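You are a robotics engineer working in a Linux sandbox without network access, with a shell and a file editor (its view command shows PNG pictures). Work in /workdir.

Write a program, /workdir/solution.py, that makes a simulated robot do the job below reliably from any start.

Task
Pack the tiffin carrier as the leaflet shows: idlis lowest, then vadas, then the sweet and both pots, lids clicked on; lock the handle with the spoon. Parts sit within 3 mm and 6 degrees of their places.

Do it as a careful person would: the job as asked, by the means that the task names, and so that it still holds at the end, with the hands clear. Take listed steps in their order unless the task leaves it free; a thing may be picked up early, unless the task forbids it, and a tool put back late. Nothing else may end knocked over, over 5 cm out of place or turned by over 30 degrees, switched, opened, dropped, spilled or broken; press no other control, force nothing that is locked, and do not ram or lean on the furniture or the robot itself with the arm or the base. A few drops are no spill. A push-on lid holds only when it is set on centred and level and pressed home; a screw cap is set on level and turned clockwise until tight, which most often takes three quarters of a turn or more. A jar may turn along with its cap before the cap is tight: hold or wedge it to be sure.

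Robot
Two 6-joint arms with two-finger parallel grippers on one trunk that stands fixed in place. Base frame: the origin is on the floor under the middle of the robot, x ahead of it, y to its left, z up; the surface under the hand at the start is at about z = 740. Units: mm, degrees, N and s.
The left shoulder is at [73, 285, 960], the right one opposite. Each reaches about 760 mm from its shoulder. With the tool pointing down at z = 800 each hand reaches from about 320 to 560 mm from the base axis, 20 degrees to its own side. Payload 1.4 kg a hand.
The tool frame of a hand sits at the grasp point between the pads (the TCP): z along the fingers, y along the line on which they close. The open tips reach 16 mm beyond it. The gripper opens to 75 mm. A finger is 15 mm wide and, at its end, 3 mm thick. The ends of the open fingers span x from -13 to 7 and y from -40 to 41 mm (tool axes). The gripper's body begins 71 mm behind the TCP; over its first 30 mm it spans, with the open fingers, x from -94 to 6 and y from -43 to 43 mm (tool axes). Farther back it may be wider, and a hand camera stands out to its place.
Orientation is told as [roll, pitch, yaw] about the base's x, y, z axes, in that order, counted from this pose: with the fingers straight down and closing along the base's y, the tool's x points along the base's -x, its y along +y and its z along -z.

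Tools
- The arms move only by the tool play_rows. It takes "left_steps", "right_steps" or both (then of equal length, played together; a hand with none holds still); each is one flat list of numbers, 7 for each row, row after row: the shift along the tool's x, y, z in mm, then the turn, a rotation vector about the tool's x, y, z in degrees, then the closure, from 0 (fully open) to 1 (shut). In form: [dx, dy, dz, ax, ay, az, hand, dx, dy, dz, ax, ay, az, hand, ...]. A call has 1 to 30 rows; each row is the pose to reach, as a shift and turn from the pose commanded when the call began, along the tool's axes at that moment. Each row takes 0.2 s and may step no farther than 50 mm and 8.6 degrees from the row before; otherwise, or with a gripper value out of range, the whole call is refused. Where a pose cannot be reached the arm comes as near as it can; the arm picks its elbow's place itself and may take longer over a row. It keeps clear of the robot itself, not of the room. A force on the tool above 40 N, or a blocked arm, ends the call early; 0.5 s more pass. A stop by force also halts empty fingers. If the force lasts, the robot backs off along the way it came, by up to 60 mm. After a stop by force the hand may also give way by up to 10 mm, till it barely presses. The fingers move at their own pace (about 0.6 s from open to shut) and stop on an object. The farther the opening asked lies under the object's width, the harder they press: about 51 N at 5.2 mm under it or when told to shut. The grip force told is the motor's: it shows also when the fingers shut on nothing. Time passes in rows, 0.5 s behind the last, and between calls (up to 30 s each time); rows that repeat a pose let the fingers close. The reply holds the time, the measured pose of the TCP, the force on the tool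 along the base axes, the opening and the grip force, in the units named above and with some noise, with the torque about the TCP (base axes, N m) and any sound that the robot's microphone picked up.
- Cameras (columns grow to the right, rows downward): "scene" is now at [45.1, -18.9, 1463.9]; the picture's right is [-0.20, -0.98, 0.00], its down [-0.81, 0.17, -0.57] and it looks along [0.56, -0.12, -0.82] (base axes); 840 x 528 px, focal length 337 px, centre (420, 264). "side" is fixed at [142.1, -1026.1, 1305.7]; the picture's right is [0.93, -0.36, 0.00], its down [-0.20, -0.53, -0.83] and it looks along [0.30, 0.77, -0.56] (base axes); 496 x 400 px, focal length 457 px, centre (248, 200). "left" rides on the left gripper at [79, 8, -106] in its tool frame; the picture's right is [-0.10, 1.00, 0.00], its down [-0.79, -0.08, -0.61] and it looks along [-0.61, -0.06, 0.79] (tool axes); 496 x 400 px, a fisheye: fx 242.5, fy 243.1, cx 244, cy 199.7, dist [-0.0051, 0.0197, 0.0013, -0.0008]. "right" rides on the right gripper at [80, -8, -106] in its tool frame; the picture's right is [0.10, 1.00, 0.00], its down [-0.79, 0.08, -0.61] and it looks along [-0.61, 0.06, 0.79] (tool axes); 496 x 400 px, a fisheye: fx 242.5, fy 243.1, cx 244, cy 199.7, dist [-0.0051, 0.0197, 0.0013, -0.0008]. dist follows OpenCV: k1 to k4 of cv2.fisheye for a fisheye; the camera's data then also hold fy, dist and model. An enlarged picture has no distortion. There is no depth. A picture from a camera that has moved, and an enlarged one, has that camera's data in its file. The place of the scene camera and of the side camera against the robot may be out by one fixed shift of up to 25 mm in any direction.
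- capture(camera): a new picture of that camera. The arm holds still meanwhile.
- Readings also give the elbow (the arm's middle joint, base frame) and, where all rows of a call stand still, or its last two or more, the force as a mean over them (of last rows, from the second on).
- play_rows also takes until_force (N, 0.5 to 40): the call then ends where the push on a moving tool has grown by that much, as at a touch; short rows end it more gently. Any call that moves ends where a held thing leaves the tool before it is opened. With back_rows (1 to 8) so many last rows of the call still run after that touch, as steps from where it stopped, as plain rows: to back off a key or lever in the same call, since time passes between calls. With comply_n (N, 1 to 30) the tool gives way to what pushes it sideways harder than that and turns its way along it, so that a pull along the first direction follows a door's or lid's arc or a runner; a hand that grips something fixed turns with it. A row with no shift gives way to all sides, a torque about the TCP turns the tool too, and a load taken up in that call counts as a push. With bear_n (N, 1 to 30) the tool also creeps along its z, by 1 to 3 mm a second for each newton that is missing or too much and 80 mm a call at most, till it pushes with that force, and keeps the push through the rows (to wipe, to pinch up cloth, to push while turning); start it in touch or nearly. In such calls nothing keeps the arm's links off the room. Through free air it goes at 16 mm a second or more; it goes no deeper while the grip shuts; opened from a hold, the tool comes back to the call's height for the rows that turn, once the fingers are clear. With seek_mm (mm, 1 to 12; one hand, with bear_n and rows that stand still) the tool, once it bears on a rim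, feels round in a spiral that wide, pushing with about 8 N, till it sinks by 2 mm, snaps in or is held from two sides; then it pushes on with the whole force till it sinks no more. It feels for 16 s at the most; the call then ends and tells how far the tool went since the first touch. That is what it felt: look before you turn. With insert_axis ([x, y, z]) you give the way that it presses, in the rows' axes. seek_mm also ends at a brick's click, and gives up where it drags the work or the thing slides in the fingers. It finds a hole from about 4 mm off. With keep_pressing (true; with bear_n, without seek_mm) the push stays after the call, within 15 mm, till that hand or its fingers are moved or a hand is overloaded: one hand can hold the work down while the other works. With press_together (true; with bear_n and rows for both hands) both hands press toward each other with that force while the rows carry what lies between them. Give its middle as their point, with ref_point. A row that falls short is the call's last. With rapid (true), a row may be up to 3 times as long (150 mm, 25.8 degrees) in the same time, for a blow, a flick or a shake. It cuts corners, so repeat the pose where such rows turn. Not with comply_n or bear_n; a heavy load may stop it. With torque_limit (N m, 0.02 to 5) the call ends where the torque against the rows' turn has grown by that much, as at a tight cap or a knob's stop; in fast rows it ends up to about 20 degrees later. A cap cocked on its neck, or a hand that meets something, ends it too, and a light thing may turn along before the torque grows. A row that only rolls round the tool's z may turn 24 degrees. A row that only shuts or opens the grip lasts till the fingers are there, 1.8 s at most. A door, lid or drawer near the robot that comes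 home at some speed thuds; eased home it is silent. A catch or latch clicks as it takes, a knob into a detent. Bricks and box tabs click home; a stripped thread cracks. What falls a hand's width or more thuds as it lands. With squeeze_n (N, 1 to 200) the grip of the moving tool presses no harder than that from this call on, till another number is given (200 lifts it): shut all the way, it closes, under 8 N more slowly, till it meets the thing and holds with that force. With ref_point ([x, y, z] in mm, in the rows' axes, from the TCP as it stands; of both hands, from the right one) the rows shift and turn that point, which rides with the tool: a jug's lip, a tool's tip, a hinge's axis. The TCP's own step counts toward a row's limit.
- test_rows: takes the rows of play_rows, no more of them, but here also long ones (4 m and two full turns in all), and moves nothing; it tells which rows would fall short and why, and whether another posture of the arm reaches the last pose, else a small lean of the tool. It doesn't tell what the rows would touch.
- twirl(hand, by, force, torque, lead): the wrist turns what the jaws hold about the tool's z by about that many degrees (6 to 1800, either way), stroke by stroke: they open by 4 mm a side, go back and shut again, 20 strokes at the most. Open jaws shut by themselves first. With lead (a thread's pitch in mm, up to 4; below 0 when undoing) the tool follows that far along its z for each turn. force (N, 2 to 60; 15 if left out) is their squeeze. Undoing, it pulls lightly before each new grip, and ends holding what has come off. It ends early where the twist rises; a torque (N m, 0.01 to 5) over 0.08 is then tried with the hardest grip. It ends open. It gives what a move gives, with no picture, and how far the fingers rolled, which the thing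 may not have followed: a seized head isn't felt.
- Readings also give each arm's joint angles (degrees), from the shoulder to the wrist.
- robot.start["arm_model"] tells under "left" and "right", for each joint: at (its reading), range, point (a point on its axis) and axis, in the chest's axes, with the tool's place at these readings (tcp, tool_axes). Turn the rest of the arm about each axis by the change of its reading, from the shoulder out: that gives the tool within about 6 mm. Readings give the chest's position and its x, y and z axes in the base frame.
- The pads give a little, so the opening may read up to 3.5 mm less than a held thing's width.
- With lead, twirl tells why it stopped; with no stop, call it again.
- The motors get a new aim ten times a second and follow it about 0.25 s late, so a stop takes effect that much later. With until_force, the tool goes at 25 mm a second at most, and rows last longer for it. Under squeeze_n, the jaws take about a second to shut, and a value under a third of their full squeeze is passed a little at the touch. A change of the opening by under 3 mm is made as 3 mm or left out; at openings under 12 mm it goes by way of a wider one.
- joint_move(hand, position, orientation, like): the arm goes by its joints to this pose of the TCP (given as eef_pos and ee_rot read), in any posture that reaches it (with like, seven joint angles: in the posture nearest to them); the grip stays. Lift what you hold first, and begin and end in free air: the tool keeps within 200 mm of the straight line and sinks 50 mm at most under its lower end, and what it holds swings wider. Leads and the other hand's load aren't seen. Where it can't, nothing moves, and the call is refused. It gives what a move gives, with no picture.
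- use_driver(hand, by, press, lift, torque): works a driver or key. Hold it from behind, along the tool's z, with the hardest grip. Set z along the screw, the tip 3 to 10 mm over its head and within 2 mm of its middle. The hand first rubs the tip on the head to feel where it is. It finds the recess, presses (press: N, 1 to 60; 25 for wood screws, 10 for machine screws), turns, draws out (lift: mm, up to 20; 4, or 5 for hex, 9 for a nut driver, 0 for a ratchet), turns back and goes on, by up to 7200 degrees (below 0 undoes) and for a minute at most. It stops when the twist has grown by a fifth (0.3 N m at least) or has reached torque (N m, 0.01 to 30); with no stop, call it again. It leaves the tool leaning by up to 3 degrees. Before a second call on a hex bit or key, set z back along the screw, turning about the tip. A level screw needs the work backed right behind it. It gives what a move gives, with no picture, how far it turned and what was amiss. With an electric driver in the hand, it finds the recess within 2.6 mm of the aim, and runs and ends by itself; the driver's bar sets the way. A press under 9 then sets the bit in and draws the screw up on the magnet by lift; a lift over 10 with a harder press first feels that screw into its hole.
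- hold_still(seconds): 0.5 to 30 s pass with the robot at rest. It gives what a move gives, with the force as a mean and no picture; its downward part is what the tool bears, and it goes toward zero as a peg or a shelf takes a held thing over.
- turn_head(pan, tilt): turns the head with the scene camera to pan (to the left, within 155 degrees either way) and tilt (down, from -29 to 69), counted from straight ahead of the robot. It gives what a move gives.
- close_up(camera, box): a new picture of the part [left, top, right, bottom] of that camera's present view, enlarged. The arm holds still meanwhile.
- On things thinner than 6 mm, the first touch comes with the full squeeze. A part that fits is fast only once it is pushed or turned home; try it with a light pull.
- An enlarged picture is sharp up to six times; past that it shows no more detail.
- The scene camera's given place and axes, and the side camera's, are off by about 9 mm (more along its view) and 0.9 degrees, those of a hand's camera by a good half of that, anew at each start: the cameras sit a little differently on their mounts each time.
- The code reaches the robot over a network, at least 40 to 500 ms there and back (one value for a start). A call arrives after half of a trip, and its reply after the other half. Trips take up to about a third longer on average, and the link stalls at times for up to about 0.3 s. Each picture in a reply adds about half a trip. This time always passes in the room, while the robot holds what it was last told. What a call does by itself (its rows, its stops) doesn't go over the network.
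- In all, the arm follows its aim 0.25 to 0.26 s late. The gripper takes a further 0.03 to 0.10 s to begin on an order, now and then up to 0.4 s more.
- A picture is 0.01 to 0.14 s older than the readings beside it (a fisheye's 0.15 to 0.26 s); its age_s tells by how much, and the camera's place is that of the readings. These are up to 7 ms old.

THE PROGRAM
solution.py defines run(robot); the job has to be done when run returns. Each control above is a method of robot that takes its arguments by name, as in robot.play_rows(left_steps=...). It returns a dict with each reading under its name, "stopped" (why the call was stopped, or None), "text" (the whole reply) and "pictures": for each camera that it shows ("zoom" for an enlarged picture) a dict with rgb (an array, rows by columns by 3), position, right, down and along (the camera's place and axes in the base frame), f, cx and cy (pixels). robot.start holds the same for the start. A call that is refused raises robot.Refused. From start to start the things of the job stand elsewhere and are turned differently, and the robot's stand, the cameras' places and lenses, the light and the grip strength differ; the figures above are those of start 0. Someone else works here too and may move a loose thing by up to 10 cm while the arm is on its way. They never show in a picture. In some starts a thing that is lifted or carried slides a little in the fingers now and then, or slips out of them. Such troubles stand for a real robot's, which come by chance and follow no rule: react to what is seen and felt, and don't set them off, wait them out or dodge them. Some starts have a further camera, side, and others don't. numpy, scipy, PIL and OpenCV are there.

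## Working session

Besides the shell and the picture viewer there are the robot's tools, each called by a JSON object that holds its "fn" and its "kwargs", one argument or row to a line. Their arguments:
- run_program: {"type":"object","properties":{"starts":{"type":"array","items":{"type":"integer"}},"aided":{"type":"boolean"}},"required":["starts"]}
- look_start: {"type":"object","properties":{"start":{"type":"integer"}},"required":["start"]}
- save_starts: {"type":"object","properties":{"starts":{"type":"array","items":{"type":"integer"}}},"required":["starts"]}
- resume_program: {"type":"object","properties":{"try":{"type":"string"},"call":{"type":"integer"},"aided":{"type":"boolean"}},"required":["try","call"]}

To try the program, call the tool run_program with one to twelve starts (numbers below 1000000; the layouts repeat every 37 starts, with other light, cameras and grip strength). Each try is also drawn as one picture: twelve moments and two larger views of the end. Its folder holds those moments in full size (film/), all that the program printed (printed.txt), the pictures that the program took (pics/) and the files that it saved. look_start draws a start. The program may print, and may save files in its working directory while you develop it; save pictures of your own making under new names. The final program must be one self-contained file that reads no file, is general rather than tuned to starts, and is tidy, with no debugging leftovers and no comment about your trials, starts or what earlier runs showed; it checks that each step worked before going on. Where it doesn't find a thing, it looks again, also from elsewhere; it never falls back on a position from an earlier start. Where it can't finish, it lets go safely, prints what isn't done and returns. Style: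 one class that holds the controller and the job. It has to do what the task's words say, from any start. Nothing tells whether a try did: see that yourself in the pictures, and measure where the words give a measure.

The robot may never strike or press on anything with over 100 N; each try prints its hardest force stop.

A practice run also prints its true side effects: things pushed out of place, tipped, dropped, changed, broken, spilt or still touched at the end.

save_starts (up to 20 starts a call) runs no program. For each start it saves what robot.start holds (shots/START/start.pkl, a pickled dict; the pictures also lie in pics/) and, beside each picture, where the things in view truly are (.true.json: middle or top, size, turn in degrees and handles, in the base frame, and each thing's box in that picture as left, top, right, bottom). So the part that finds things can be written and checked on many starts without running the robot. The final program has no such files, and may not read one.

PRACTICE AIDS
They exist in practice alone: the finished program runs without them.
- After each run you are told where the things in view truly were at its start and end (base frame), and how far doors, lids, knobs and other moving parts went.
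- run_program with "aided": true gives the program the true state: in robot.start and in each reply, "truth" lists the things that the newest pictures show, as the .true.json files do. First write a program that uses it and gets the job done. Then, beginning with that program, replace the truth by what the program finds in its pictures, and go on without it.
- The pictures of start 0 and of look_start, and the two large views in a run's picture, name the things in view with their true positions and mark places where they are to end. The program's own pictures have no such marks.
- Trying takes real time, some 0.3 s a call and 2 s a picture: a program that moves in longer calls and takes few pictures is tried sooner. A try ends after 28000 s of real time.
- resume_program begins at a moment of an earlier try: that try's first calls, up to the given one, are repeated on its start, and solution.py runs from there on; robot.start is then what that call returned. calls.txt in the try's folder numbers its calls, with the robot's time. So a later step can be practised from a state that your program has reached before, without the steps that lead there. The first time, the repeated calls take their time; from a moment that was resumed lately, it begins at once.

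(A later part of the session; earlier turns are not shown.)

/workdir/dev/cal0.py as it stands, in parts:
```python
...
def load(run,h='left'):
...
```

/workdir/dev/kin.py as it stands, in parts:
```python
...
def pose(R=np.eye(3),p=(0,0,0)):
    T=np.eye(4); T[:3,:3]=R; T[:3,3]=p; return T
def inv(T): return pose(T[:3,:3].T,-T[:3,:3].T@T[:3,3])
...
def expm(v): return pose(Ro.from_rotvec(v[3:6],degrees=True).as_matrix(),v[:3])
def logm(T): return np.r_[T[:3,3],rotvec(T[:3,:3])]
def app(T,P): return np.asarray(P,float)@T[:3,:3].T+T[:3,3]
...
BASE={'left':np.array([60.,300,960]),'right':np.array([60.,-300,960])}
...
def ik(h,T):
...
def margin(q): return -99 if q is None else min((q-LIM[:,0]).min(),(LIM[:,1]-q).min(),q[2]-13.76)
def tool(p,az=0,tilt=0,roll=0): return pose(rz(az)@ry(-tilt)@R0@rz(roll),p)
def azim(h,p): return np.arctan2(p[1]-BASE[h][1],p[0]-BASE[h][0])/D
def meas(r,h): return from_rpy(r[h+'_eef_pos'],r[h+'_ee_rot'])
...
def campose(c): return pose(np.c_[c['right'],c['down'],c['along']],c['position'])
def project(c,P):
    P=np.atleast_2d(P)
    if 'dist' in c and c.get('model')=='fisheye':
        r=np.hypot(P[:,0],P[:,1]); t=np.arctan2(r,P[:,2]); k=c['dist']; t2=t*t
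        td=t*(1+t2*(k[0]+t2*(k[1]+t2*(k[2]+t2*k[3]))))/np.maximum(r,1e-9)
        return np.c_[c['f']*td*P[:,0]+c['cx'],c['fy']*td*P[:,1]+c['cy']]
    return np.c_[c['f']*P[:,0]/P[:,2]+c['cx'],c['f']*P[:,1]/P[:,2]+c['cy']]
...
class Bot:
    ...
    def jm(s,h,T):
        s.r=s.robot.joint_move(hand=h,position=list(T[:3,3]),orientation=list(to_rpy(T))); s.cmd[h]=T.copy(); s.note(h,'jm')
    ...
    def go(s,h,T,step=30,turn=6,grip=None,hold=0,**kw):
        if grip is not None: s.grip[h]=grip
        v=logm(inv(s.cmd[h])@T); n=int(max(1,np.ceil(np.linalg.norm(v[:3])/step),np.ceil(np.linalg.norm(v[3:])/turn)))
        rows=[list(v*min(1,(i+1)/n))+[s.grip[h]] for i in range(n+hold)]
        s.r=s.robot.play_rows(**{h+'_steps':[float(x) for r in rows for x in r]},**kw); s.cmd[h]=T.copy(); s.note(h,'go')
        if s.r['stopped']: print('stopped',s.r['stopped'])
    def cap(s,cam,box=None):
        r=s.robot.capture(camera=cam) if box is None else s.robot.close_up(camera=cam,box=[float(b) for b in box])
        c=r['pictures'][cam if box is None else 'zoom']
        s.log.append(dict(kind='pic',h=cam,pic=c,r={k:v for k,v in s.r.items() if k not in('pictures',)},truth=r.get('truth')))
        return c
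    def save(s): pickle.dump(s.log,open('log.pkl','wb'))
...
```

{"fn": "run_program", "kwargs": {
  "starts": [3]
}}

```text
start 3: the program ran to its end; ended at 25 s after 23 calls; force stops 0; side effects: none; picture: runs/006_start3/film.png
truly, at the start (base frame, mm): tiffin frame middle [488.0, -211.0, 833.0], turned -91.0 degrees; tiffin tin middle [619.0, -17.0, 766.0], turned 10.0 degrees; tiffin tin middle [475.0, -370.0, 766.0], turned 94.0 degrees; tiffin tin middle [694.0, 149.0, 766.0], turned -25.0 degrees; idli middle [432.0, 172.0, 755.0], turned -106.0 degrees; vada middle [357.0, 194.0, 754.0], turned -106.0 degrees; idli middle [410.0, 97.0, 755.0], turned -106.0 degrees; vada middle [335.0, 119.0, 754.0], turned -106.0 degrees; idli middle [388.0, 23.0, 755.0], turned -106.0 degrees; vada middle [314.0, 44.0, 754.0], turned -106.0 degrees; chutney pot middle [342.0, -275.0, 755.0], turned 58.0 degrees; chutney pot middle [316.0, -655.0, 755.0], turned 46.0 degrees; laddoo sweet middle [304.0, -83.0, 758.0], turned -31.0 degrees; tiffin lid middle [608.0, -519.0, 752.0], turned -88.0 degrees; carrying handle middle [436.0, -613.0, 765.0], turned -75.0 degrees; tiffin spoon middle [315.0, -504.0, 754.0], turned -83.0 degrees
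truly, at the end (base frame, mm): tiffin frame middle [488.0, -211.0, 833.0], turned -91.0 degrees; tiffin tin middle [619.0, -17.0, 766.0], turned 10.0 degrees; tiffin tin middle [475.0, -370.0, 766.0], turned 94.0 degrees; tiffin tin middle [694.0, 149.0, 766.0], turned -25.0 degrees; idli middle [432.0, 172.0, 755.0], turned -106.0 degrees; vada middle [357.0, 194.0, 754.0], turned -106.0 degrees; idli middle [410.0, 97.0, 755.0], turned -106.0 degrees; vada middle [335.0, 119.0, 754.0], turned -106.0 degrees; idli middle [388.0, 23.0, 755.0], turned -106.0 degrees; vada middle [314.0, 44.0, 754.0], turned -106.0 degrees; chutney pot middle [342.0, -275.0, 755.0], turned 58.0 degrees; chutney pot middle [316.0, -655.0, 755.0], turned 46.0 degrees; laddoo sweet middle [304.0, -83.0, 758.0], turned -31.0 degrees; tiffin lid middle [608.0, -519.0, 752.0], turned -88.0 degrees; carrying handle middle [436.0, -613.0, 765.0], turned -75.0 degrees; tiffin spoon middle [315.0, -504.0, 754.0], turned -83.0 degrees
-y [-12.75  11.06 118.71  50.99 -10.55   4.16]
x [ -9.77   8.91 121.95  50.46 -10.49 -82.81]
-x [-15.34   7.69 122.07  50.52 -10.57  91.53]
z [ -15.71   64.     88.11  168.72  -76.56 -129.95]
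it found no way there; nothing moved
```

```bash
cd /workdir; cat > /tmp/a.py <<'EOF'
import sys; sys.path.insert(0,'/workdir/dev')
from kin import *
from PIL import Image
L=pickle.load(open('runs/006_start3/log.pkl','rb'))
P=[e['pic']['rgb'] for e in L if e['kind']=='pic']
P=[(255*(p/255.)**0.55).astype(np.uint8) for p in P]
Image.fromarray(np.vstack([np.hstack(P[i*4:i*4+4]) for i in range(3)])).save('/tmp/m.png')
EOF
python3 /tmp/a.py
```

```text
(no output)
```

View /tmp/m.png

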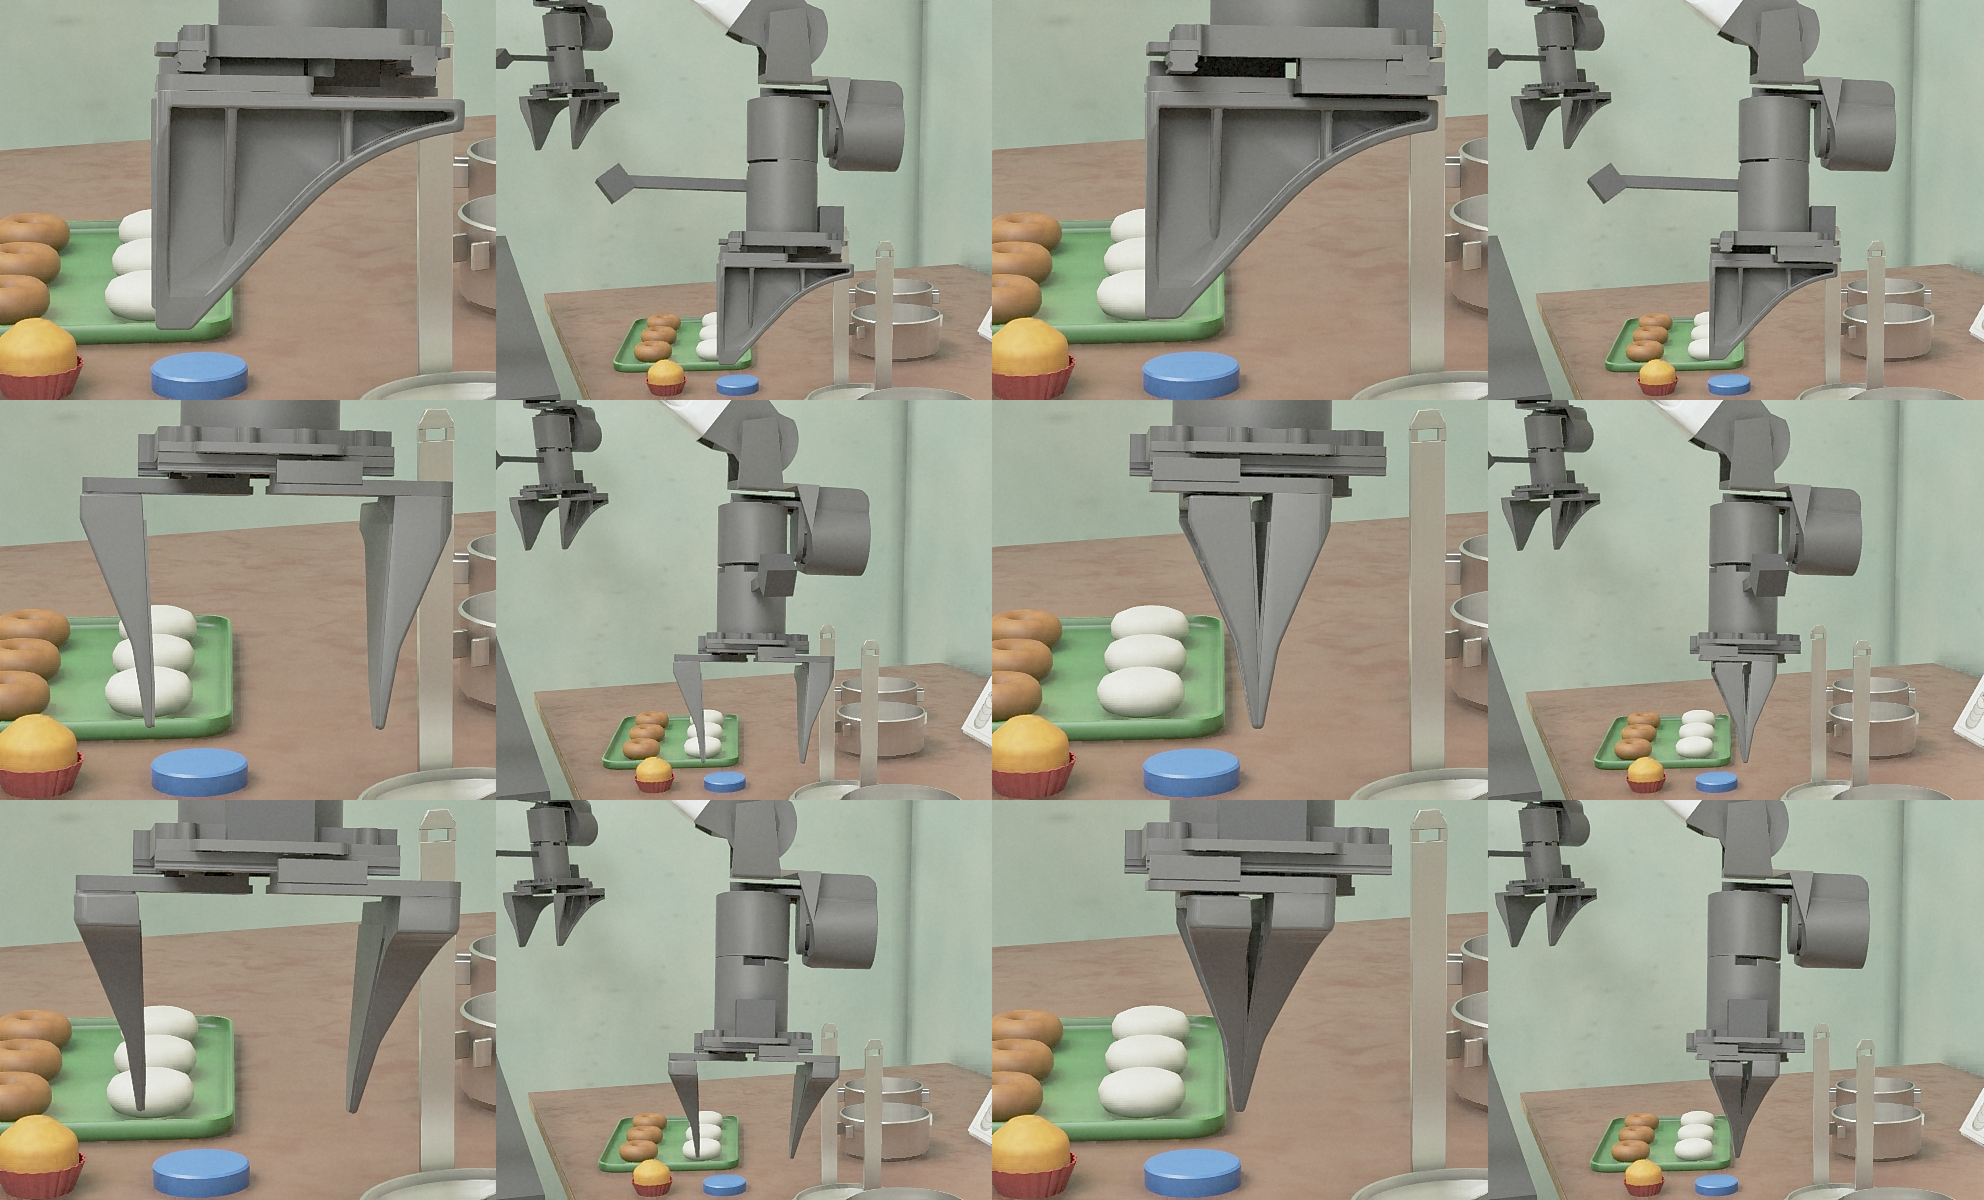

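```bash
cd /workdir; cat >> dev/kin.py <<'EOF'
def zoom(b,cam,c0,P,half,C=None):
    H,W=c0['rgb'].shape[:2]
    C=inv(campose(c0) if C is None else C); v=app(C,P); u=project(c0,v)[0]; s=half*c0['f']/np.linalg.norm(v)
    a=1 if cam in BASE else W/H
    u=np.clip(u,[s*a,s],[W-s*a,H-s])
    return b.cap(cam,np.clip([u[0]-s*a,u[1]-s,u[0]+s*a,u[1]+s],0,[W,H,W,H]))
EOF
cat > solution.py <<'EOF'
import sys; sys.path.insert(0,'/workdir/dev')
from kin import *
def run(robot):
    b=Bot(robot); h='right'
    b.log.append(dict(kind='start',r=robot.start))
    S=robot.start['pictures']; X={k:inv(meas(robot.start,k))@campose(S[k]) for k in BASE}
    b.jm('left',tool([250,480,1000],40,0))
    b.jm('right',tool([200,-560,1000],-60,0))
    for P,half in (([496,-260,912],30),([496,-136,912],30),([496,-198,745],60),([592,-367,766],60),([652,-545,752],55),([407,-504,765],65),([298,-566,754],90),([379,-215,758],30),([264,-421,755],30)):
        zoom(b,'side',S['side'],P,half); zoom(b,'scene',S['scene'],P,half*1.2)
    def view(P,half,tilt,roll,ang,d,daz=0):
        P=np.array(P,float)
        R=tool([0,0,0],azim(h,P)+daz,tilt,roll)[:3,:3]
        o=np.array([80,-8,-106.])+d*np.array([-np.sin(ang*D),0.05,np.cos(ang*D)])
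        T=pose(R,P-R@o); q=ik(h,T); print(P,T[:3,3],q)
        if margin(q)<2 or T[2,3]<800: print('skip'); return
        up=b.cmd[h].copy(); up[2,3]=max(up[2,3],T[2,3])+15; b.go(h,up)
        up=T.copy(); up[2,3]=b.cmd[h][2,3]; b.go(h,up,40,8); b.go(h,T)
        b.cap(h); zoom(b,h,S[h],P,half,meas(b.r,h)@X[h])
    b.jm(h,tool([300,-500,900],azim(h,[300,-500]),0))
    for roll in (-60,30,100): view([298,-566,754],110,0,roll,18,210)
    view([298,-640,754],45,5,0,20,180); view([298,-490,754],45,5,0,20,180)
    for roll in (-70,0,80): view([407,-504,765],85,5,roll,18,210)
    view([407,-504,765],85,35,0,22,260)
    view([264,-421,755],40,0,0,18,190); view([264,-421,755],40,25,0,25,240)
    view([370,-345,745],60,0,0,18,190)
    view([379,-215,758],40,0,0,18,190)
    view([592,-367,766],85,15,0,10,220); view([592,-367,766],85,25,-70,15,220); view([592,-367,766],85,35,0,20,280)
    view([652,-545,752],75,30,0,10,240)
    view([496,-198,745],85,10,0,15,260); view([496,-198,850],110,30,0,20,280,10)
    view([496,-260,912],35,25,0,20,220,35); view([496,-260,912],35,30,-50,20,200,0)
    b.save()
EOF
```

```text
(no output)
```

{"fn": "run_program", "kwargs": {
  "starts": [0],
  "aided": true
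}}

```text
start 0: the program ran to its end; ended at 105 s after 116 calls; force stops 0; side effects: none; picture: runs/007_start0/film.png
truly, at the start (base frame, mm): tiffin frame middle [496.0, -198.0, 833.0], turned 89.0 degrees; tiffin tin middle [595.0, -13.0, 766.0], turned -27.0 degrees; tiffin tin middle [592.0, -367.0, 766.0], turned 97.0 degrees; tiffin tin middle [566.0, 191.0, 766.0], turned -54.0 degrees; idli middle [366.0, 153.0, 755.0], turned -85.0 degrees; vada middle [288.0, 146.0, 754.0], turned -85.0 degrees; idli middle [372.0, 75.0, 755.0], turned -85.0 degrees; vada middle [294.0, 69.0, 754.0], turned -85.0 degrees; idli middle [378.0, -3.0, 755.0], turned -85.0 degrees; vada middle [301.0, -9.0, 754.0], turned -85.0 degrees; chutney pot middle [264.0, -421.0, 755.0], turned -159.0 degrees; chutney pot middle [476.0, -341.0, 755.0], turned 57.0 degrees; laddoo sweet middle [379.0, -215.0, 758.0], turned -168.0 degrees; tiffin lid middle [652.0, -545.0, 752.0], turned 178.0 degrees; carrying handle middle [407.0, -504.0, 765.0], turned 135.0 degrees; tiffin spoon middle [298.0, -566.0, 754.0], turned -90.0 degrees
truly, at the end (base frame, mm): tiffin frame middle [482.0, -94.0, 833.0], turned 92.0 degrees; tiffin tin middle [595.0, -13.0, 766.0], turned -27.0 degrees; tiffin tin middle [592.0, -367.0, 766.0], turned 97.0 degrees; tiffin tin middle [566.0, 191.0, 766.0], turned -54.0 degrees; idli middle [366.0, 153.0, 755.0], turned -85.0 degrees; vada middle [288.0, 146.0, 754.0], turned -85.0 degrees; idli middle [372.0, 75.0, 755.0], turned -85.0 degrees; vada middle [294.0, 69.0, 754.0], turned -85.0 degrees; idli middle [378.0, -3.0, 755.0], turned -85.0 degrees; vada middle [301.0, -9.0, 754.0], turned -85.0 degrees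; chutney pot middle [264.0, -421.0, 755.0], turned -159.0 degrees; chutney pot middle [476.0, -341.0, 755.0], turned 57.0 degrees; laddoo sweet middle [379.0, -215.0, 758.0], turned -168.0 degrees; tiffin lid middle [652.0, -545.0, 752.0], turned 178.0 degrees; carrying handle middle [407.0, -504.0, 765.0], turned 135.0 degrees; tiffin spoon middle [298.0, -566.0, 754.0], turned -90.0 degrees
[ 298. -566.  754.] [ 313.3  -565.35  847.72] [-40.86  31.72  94.54  53.74   0.   -52.68]
[ 298. -566.  754.] [ 298.65 -581.3   847.72] [-52.64  35.08  89.11  55.81   0.    25.54]
[ 298. -566.  754.] [ 283.85 -571.84  847.72] [-57.71  23.26 107.5   49.24   0.    90.47]
[ 298. -640.  754.] [ 304.56 -651.11  818.51] [-55.13  46.51  75.73  52.76   0.01  -0.12]
[ 298. -490.  754.] [ 307.43 -498.81  818.51] [-38.77  24.5  112.57  37.94   0.01  -0.16]
[ 407. -504.  765.] [ 413.17 -492.15  859.02] [-22.71  32.41  90.6   52.04  -0.67 -62.29]
[ 407. -504.  765.] [ 411.66 -509.64  859.68] [-30.78  39.4   78.38  57.22   0.03  -0.33]
[ 407. -504.  765.] [ 392.34 -513.14  858.38] [-39.05  29.61  95.32  50.13   0.75  71.43]
[ 407. -504.  765.] [ 325.4  -461.82  865.66] [-31.59  -5.2  141.36   8.84   0.65  -0.93]
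[ 264. -421.  755.] [ 281.54 -433.15  829.7 ] [-30.96  16.46 121.88  41.66   0.    -0.28]
[ 264. -421.  755.] [ 204.72 -390.49  847.01] [-32.31 -32.86 159.57  28.3    0.69  -1.48]
[ 370. -345.  745.] [ 390.85 -349.54  819.7 ] [ -8.49  31.79 101.51  46.69   0.    -0.23]
[ 379. -215.  758.] [ 399.96 -210.97  832.7 ] [14.7  33.77 94.96 51.28  0.   -0.22]
[ 592. -367.  766.] [ 603.27 -371.44  883.71] None
skip
[ 592. -367.  766.] [ 559.55 -342.11  867.05] [  0.77  36.84  85.4   32.97  -3.35 -62.79]
[ 592. -367.  766.] [ 489.03 -360.08  885.66] [ -8.1   17.95 110.01  17.04   0.53  -0.75]
[ 652. -545.  752.] [ 620.91 -536.46  884.05] None
skip
[ 496. -198.  745.] [ 484.78 -205.76  890.14] [12.53 39.05 71.67 59.28  0.11 -0.63]
[ 496. -198.  850.] [ 413.59 -239.79  978.18] [  7.75   1.58 105.6   43.72   7.64 -13.43]
[ 496. -260.  912.] [ 468.73 -287.01 1005.3 ] [ -0.99  20.29  75.08  65.31  16.17 -38.46]
[ 496. -260.  912.] [ 462.26 -255.47  987.45] [ 12.05   8.64  97.67  43.87  -3.4  -44.1 ]
```

```bash
cd /workdir; cat > dev/show.py <<'EOF'
import sys; sys.path.insert(0,'/workdir/dev')
from kin import *
from PIL import Image, ImageDraw
def grid(ims,out='/tmp/m.png',cols=4,scale=1.,labels=None):
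    ims=[Image.fromarray(np.clip(i,0,255).astype(np.uint8)) for i in ims]
    if scale!=1: ims=[i.resize((int(i.width*scale),int(i.height*scale)),Image.LANCZOS) for i in ims]
    w=max(i.width for i in ims); h=max(i.height for i in ims); rows=(len(ims)+cols-1)//cols
    M=Image.new('RGB',(w*min(cols,len(ims)),h*rows))
    for k,i in enumerate(ims):
        if labels is not None: ImageDraw.Draw(i).text((3,3),str(labels[k]),fill=(255,255,0))
        M.paste(i,((k%cols)*w,(k//cols)*h))
    M.save(out)
def pics(run): return [e for e in pickle.load(open(f'/workdir/runs/{run}/log.pkl','rb')) if e['kind']=='pic']
EOF
python3 - <<'EOF'
import sys; sys.path.insert(0,'/workdir/dev')
from show import *
P=pics('007_start0'); H=[(i,e) for i,e in enumerate(P) if e['h']=='right' and 'dist' not in e['pic']]
print([i for i,e in H])
grid([e['pic']['rgb'] for i,e in H[:12]],labels=[i for i,e in H[:12]])
grid([e['pic']['rgb'] for i,e in H[12:]]+[P[-6]['pic']['rgb']],'/tmp/m2.png',labels=[i for i,e in H[12:]]+[0])
EOF
```

```text
[19, 21, 23, 25, 27, 29, 31, 33, 35, 37, 39, 41, 43, 45, 47, 49, 51, 53, 55]
```

View /tmp/m.png

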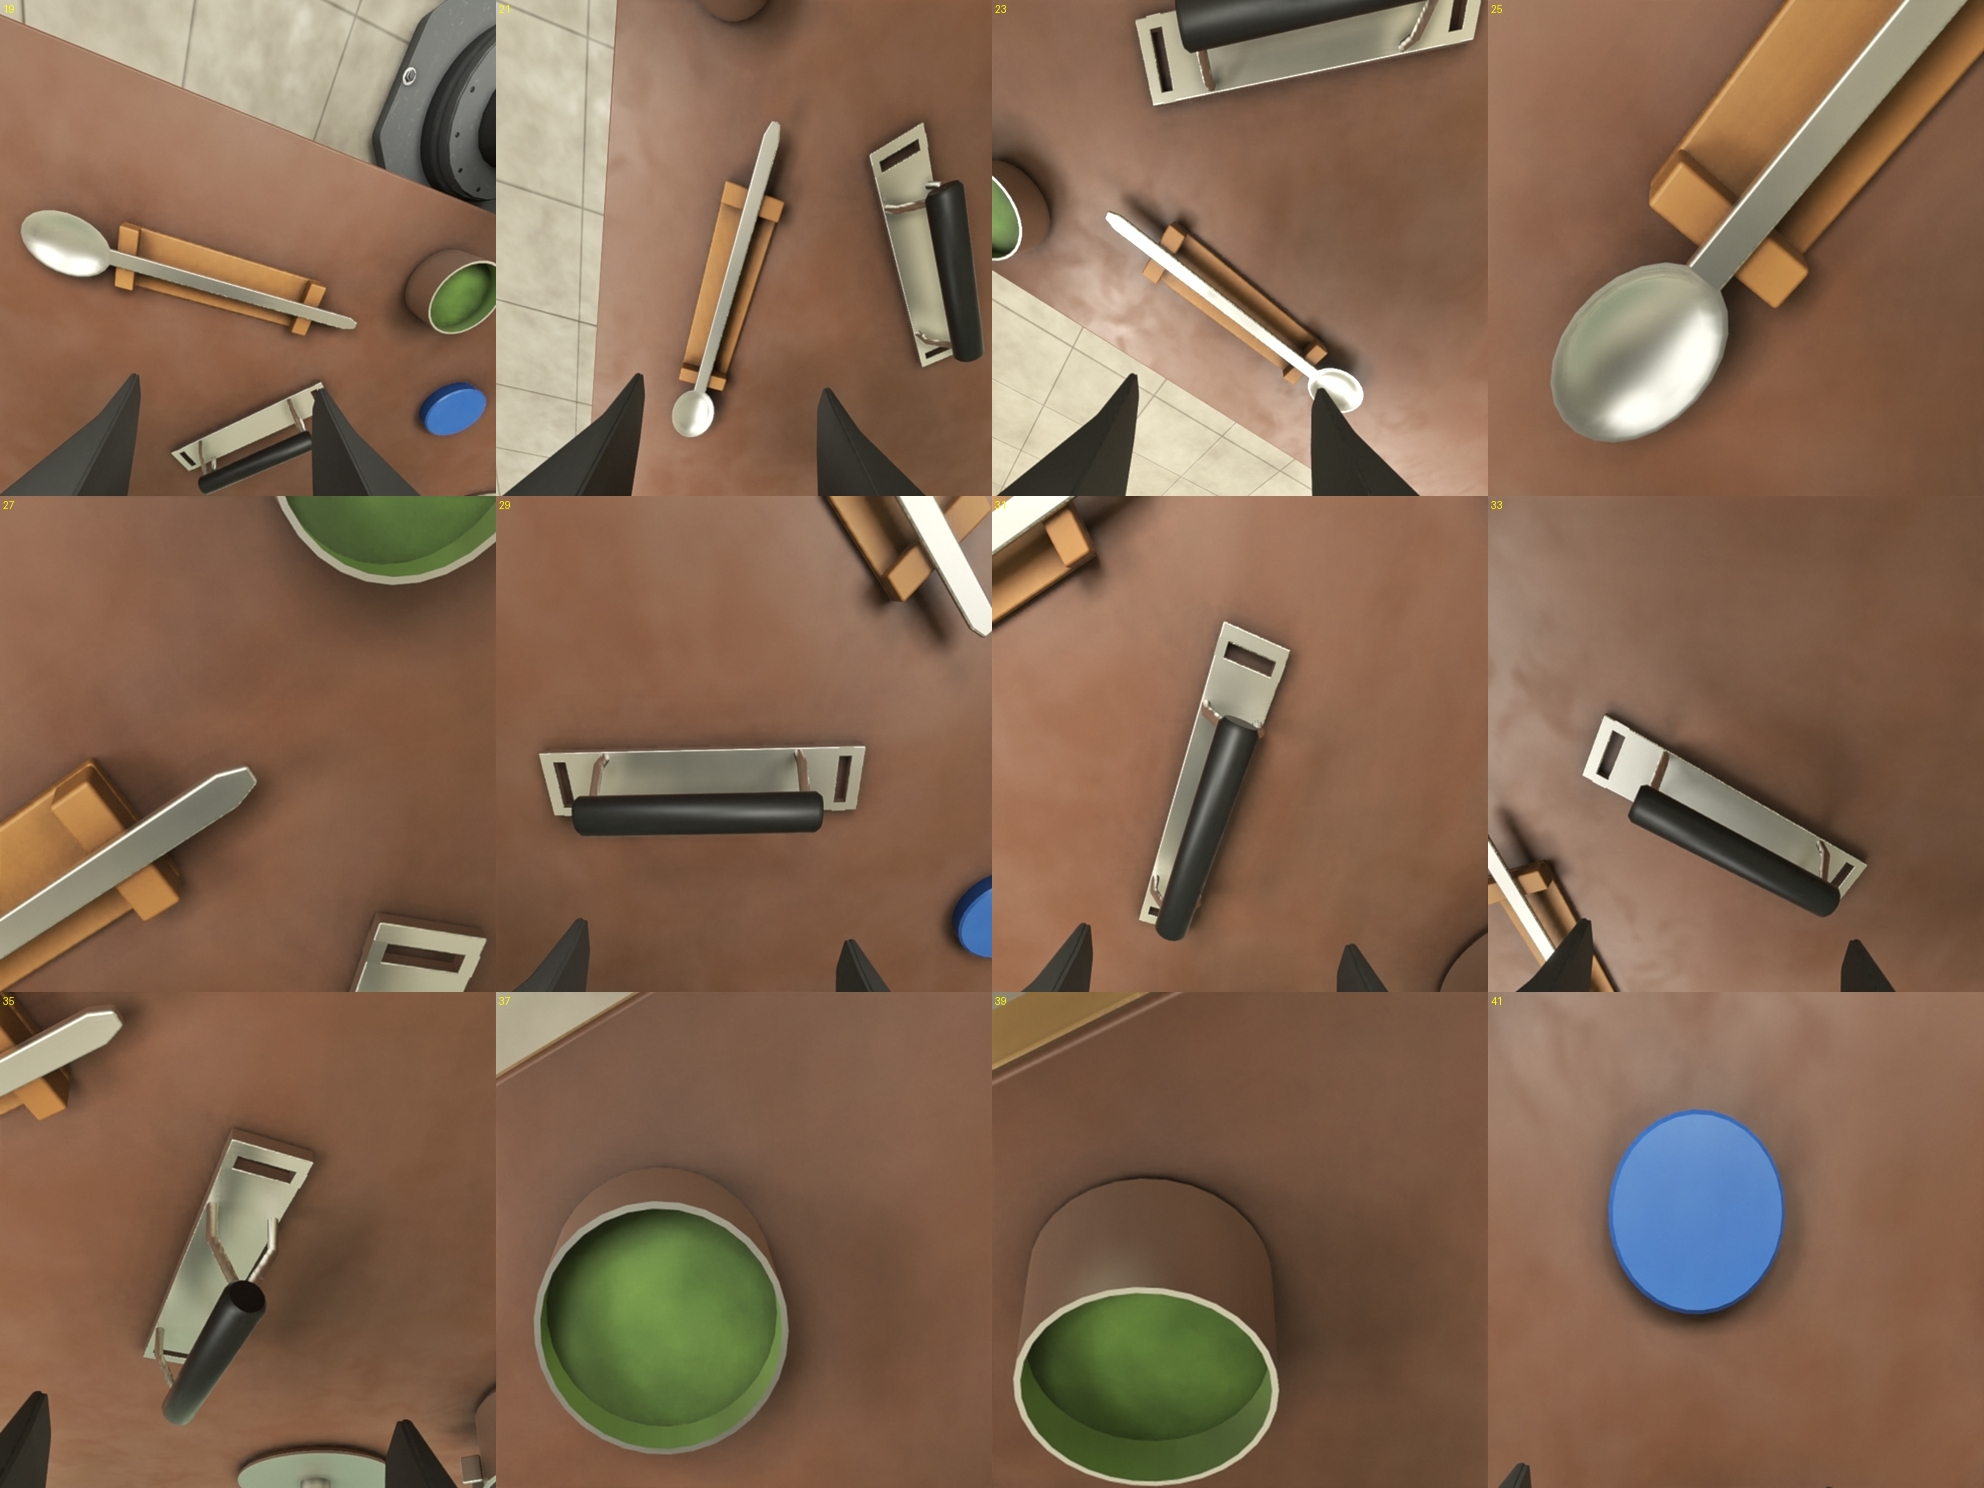

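View /tmp/m2.png

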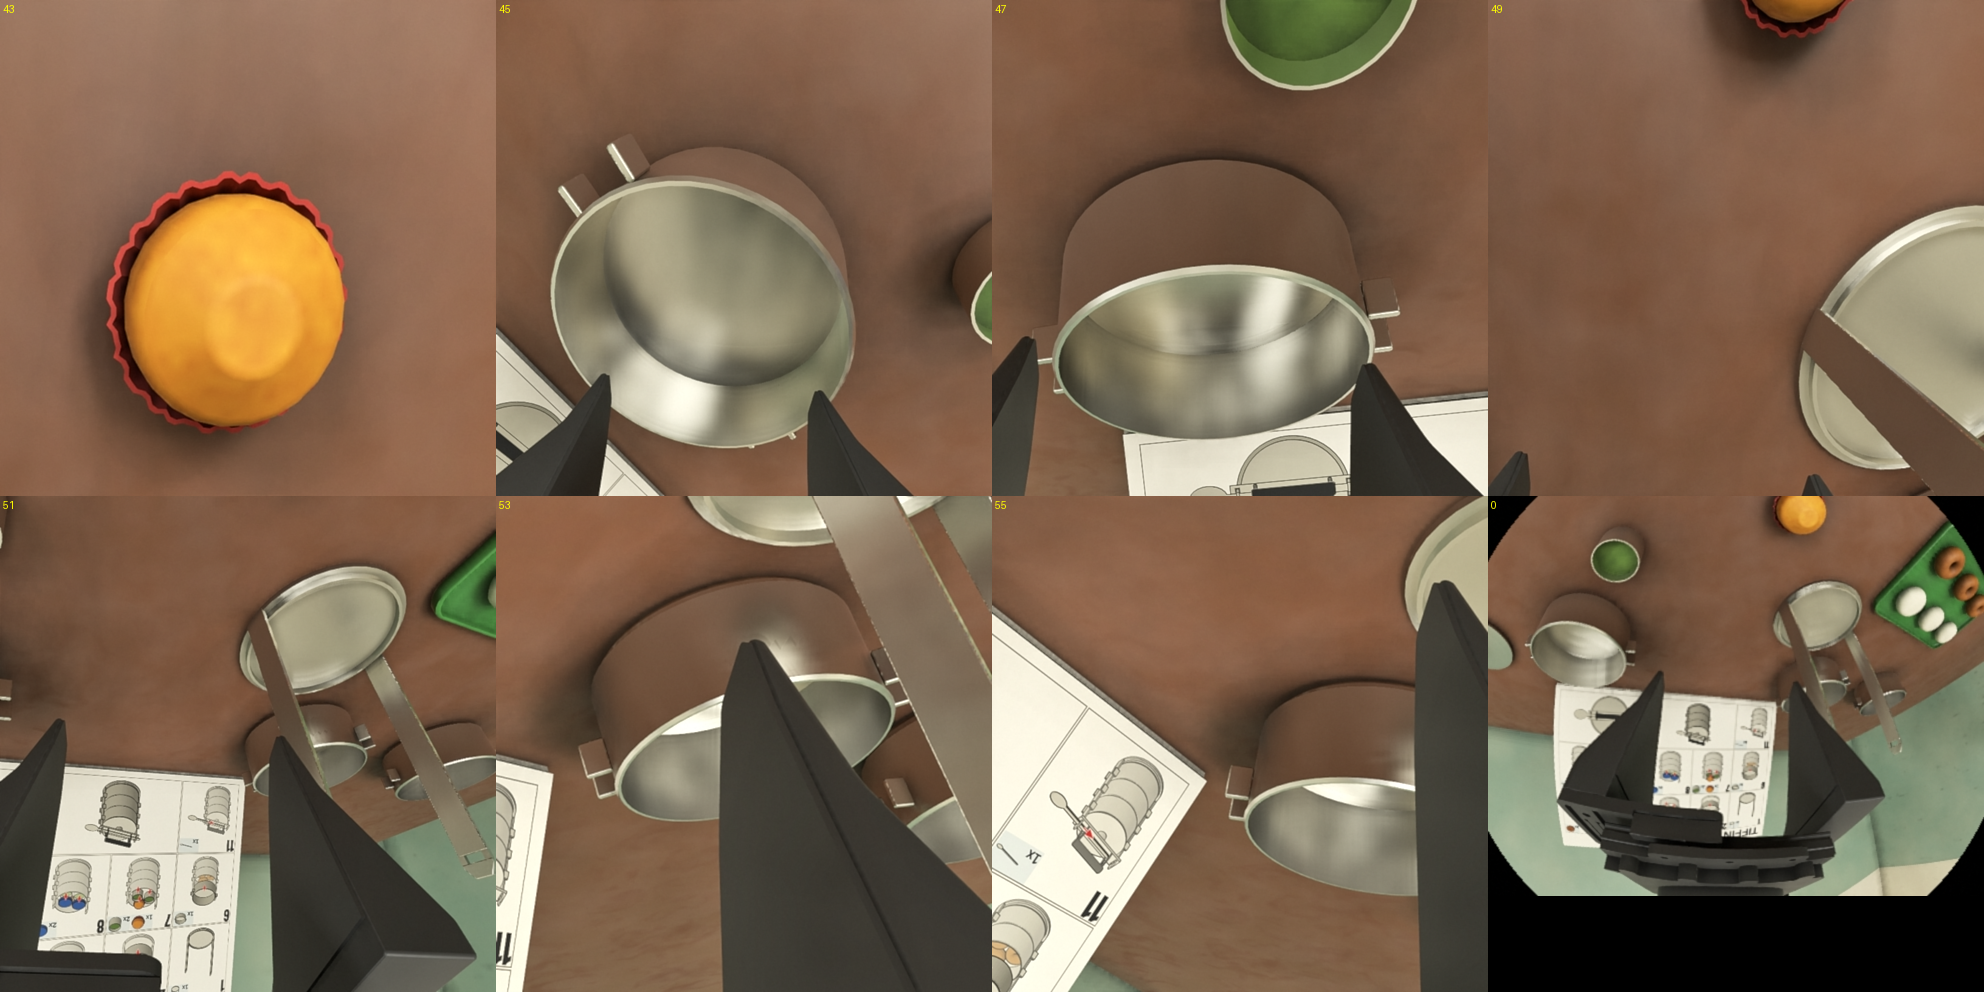

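```bash
cd /workdir; python3 - <<'EOF'
import sys; sys.path.insert(0,'/workdir/dev')
from show import *
P=pics('007_start0')
ix=[0,1,2,3,4,5,10,11]
grid([P[i]['pic']['rgb'][:, (172 if P[i]['h']=='scene' else 0):(668 if P[i]['h']=='scene' else 496)] for i in ix],labels=ix)
EOF
```

```text
(no output)
```

View /tmp/m.png

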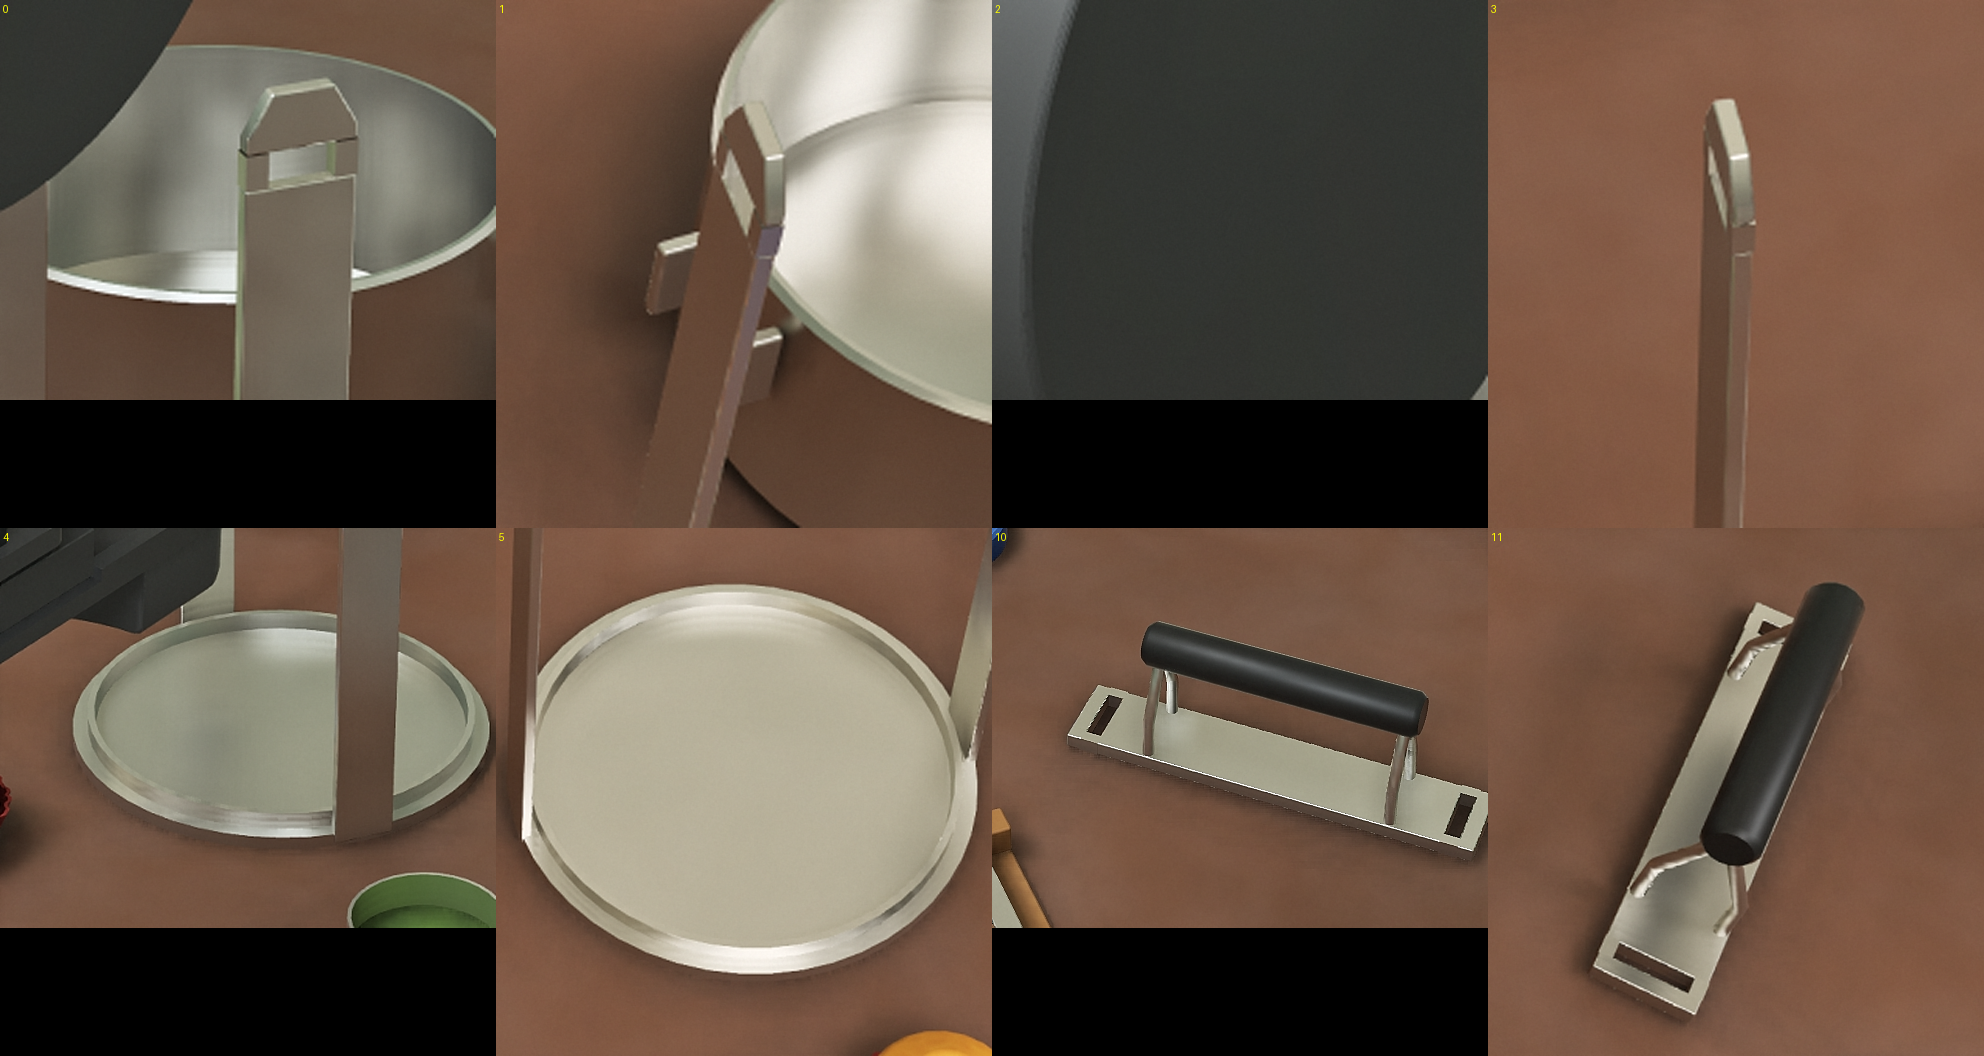

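```bash
cd /workdir; cat > solution.py <<'EOF'
import sys; sys.path.insert(0,'/workdir/dev')
from kin import *
def run(robot):
    b=Bot(robot)
    b.log.append(dict(kind='start',r=robot.start))
    S=robot.start['pictures']; X={k:inv(meas(robot.start,k))@campose(S[k]) for k in BASE}
    tr=robot.start['truth']
    b.jm('left',tool([330,480,1000],30,0))
    b.jm('right',tool([330,-560,1000],-40,0))
    for h in BASE:
        for g in (0,.33,.66,1):
            b.go(h,b.cmd[h],grip=g,hold=3); print(h,g,b.r[h+'_finger_gap'])
            w=60+110*(1-g)
            b.cap(h,[244-w,235-w,244+w,min(400,235+w)])
            if g in(0,.66): b.cap(h,[160,110,330,280])
        b.go(h,b.cmd[h],grip=0,hold=3)
    b.jm('left',tool([60,680,1000],90,0))
    b.jm('right',tool([60,-680,1000],-90,0))
    b.r=robot.turn_head(pan=-15,tilt=55)
    c=b.cap('scene')
    for P in ([480,100,750],[480,-200,750],[480,-500,750]): zoom(b,'scene',c,P,200)
    rng=np.random.default_rng(int(tr[0]['centre'][0]))
    for h in BASE:
        b.jm(h,tool([380,BASE[h][1],1000],0,15)); n=0
        things=[t for t in tr if (t['centre'][1]>-50)==(h=='left') or t['name']=='tiffin frame']
        fr=[t for t in tr if t['name']=='tiffin frame'][0]['centre']
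        for _ in range(4000):
            t=things[rng.integers(len(things))]; P=np.array(t['centre'])
            if t['name'] in('idli','vada') and rng.random()<.6: continue
            R=tool([0,0,0],azim(h,P)+rng.uniform(-25,25),rng.uniform(-10,45),rng.uniform(-100,100))[:3,:3]
            ang=rng.uniform(10,25); d=rng.uniform(190,300)
            T=pose(R,P-R@(np.array([80,0,-106.])+d*np.array([-np.sin(ang*D),0,np.cos(ang*D)])))
            up=T.copy(); up[2,3]=1000; up0=b.cmd[h].copy(); up0[2,3]=1000
            if min(margin(ik(h,T)),margin(ik(h,up)))<4 or T[2,3]<835 or app(T,[87,0,-117])[2]<850: continue
            if T[2,3]<970 and min(np.linalg.norm(app(T,p)[:2]-fr[:2]) for p in ([0,0,0],[-90,0,-60],[87,0,-117]))<150: continue
            if min(margin(ik(h,up0@expm(logm(inv(up0)@up)*k))) for k in np.linspace(0,1,10))<2: continue
            b.go(h,up0,45,8); b.go(h,up,45,8); b.go(h,T,45,8)
            b.cap(h); zoom(b,h,S[h],P,max(max(t['size'])*.62,60),meas(b.r,h)@X[h]); n+=1
            if n==12: break
        up0=b.cmd[h].copy(); up0[2,3]=1000; b.go(h,up0,45,8)
        b.jm(h,tool([60,np.sign(BASE[h][1])*680,1000],np.sign(BASE[h][1])*90,0))
    b.save()
EOF
```

```text
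(no output)
```

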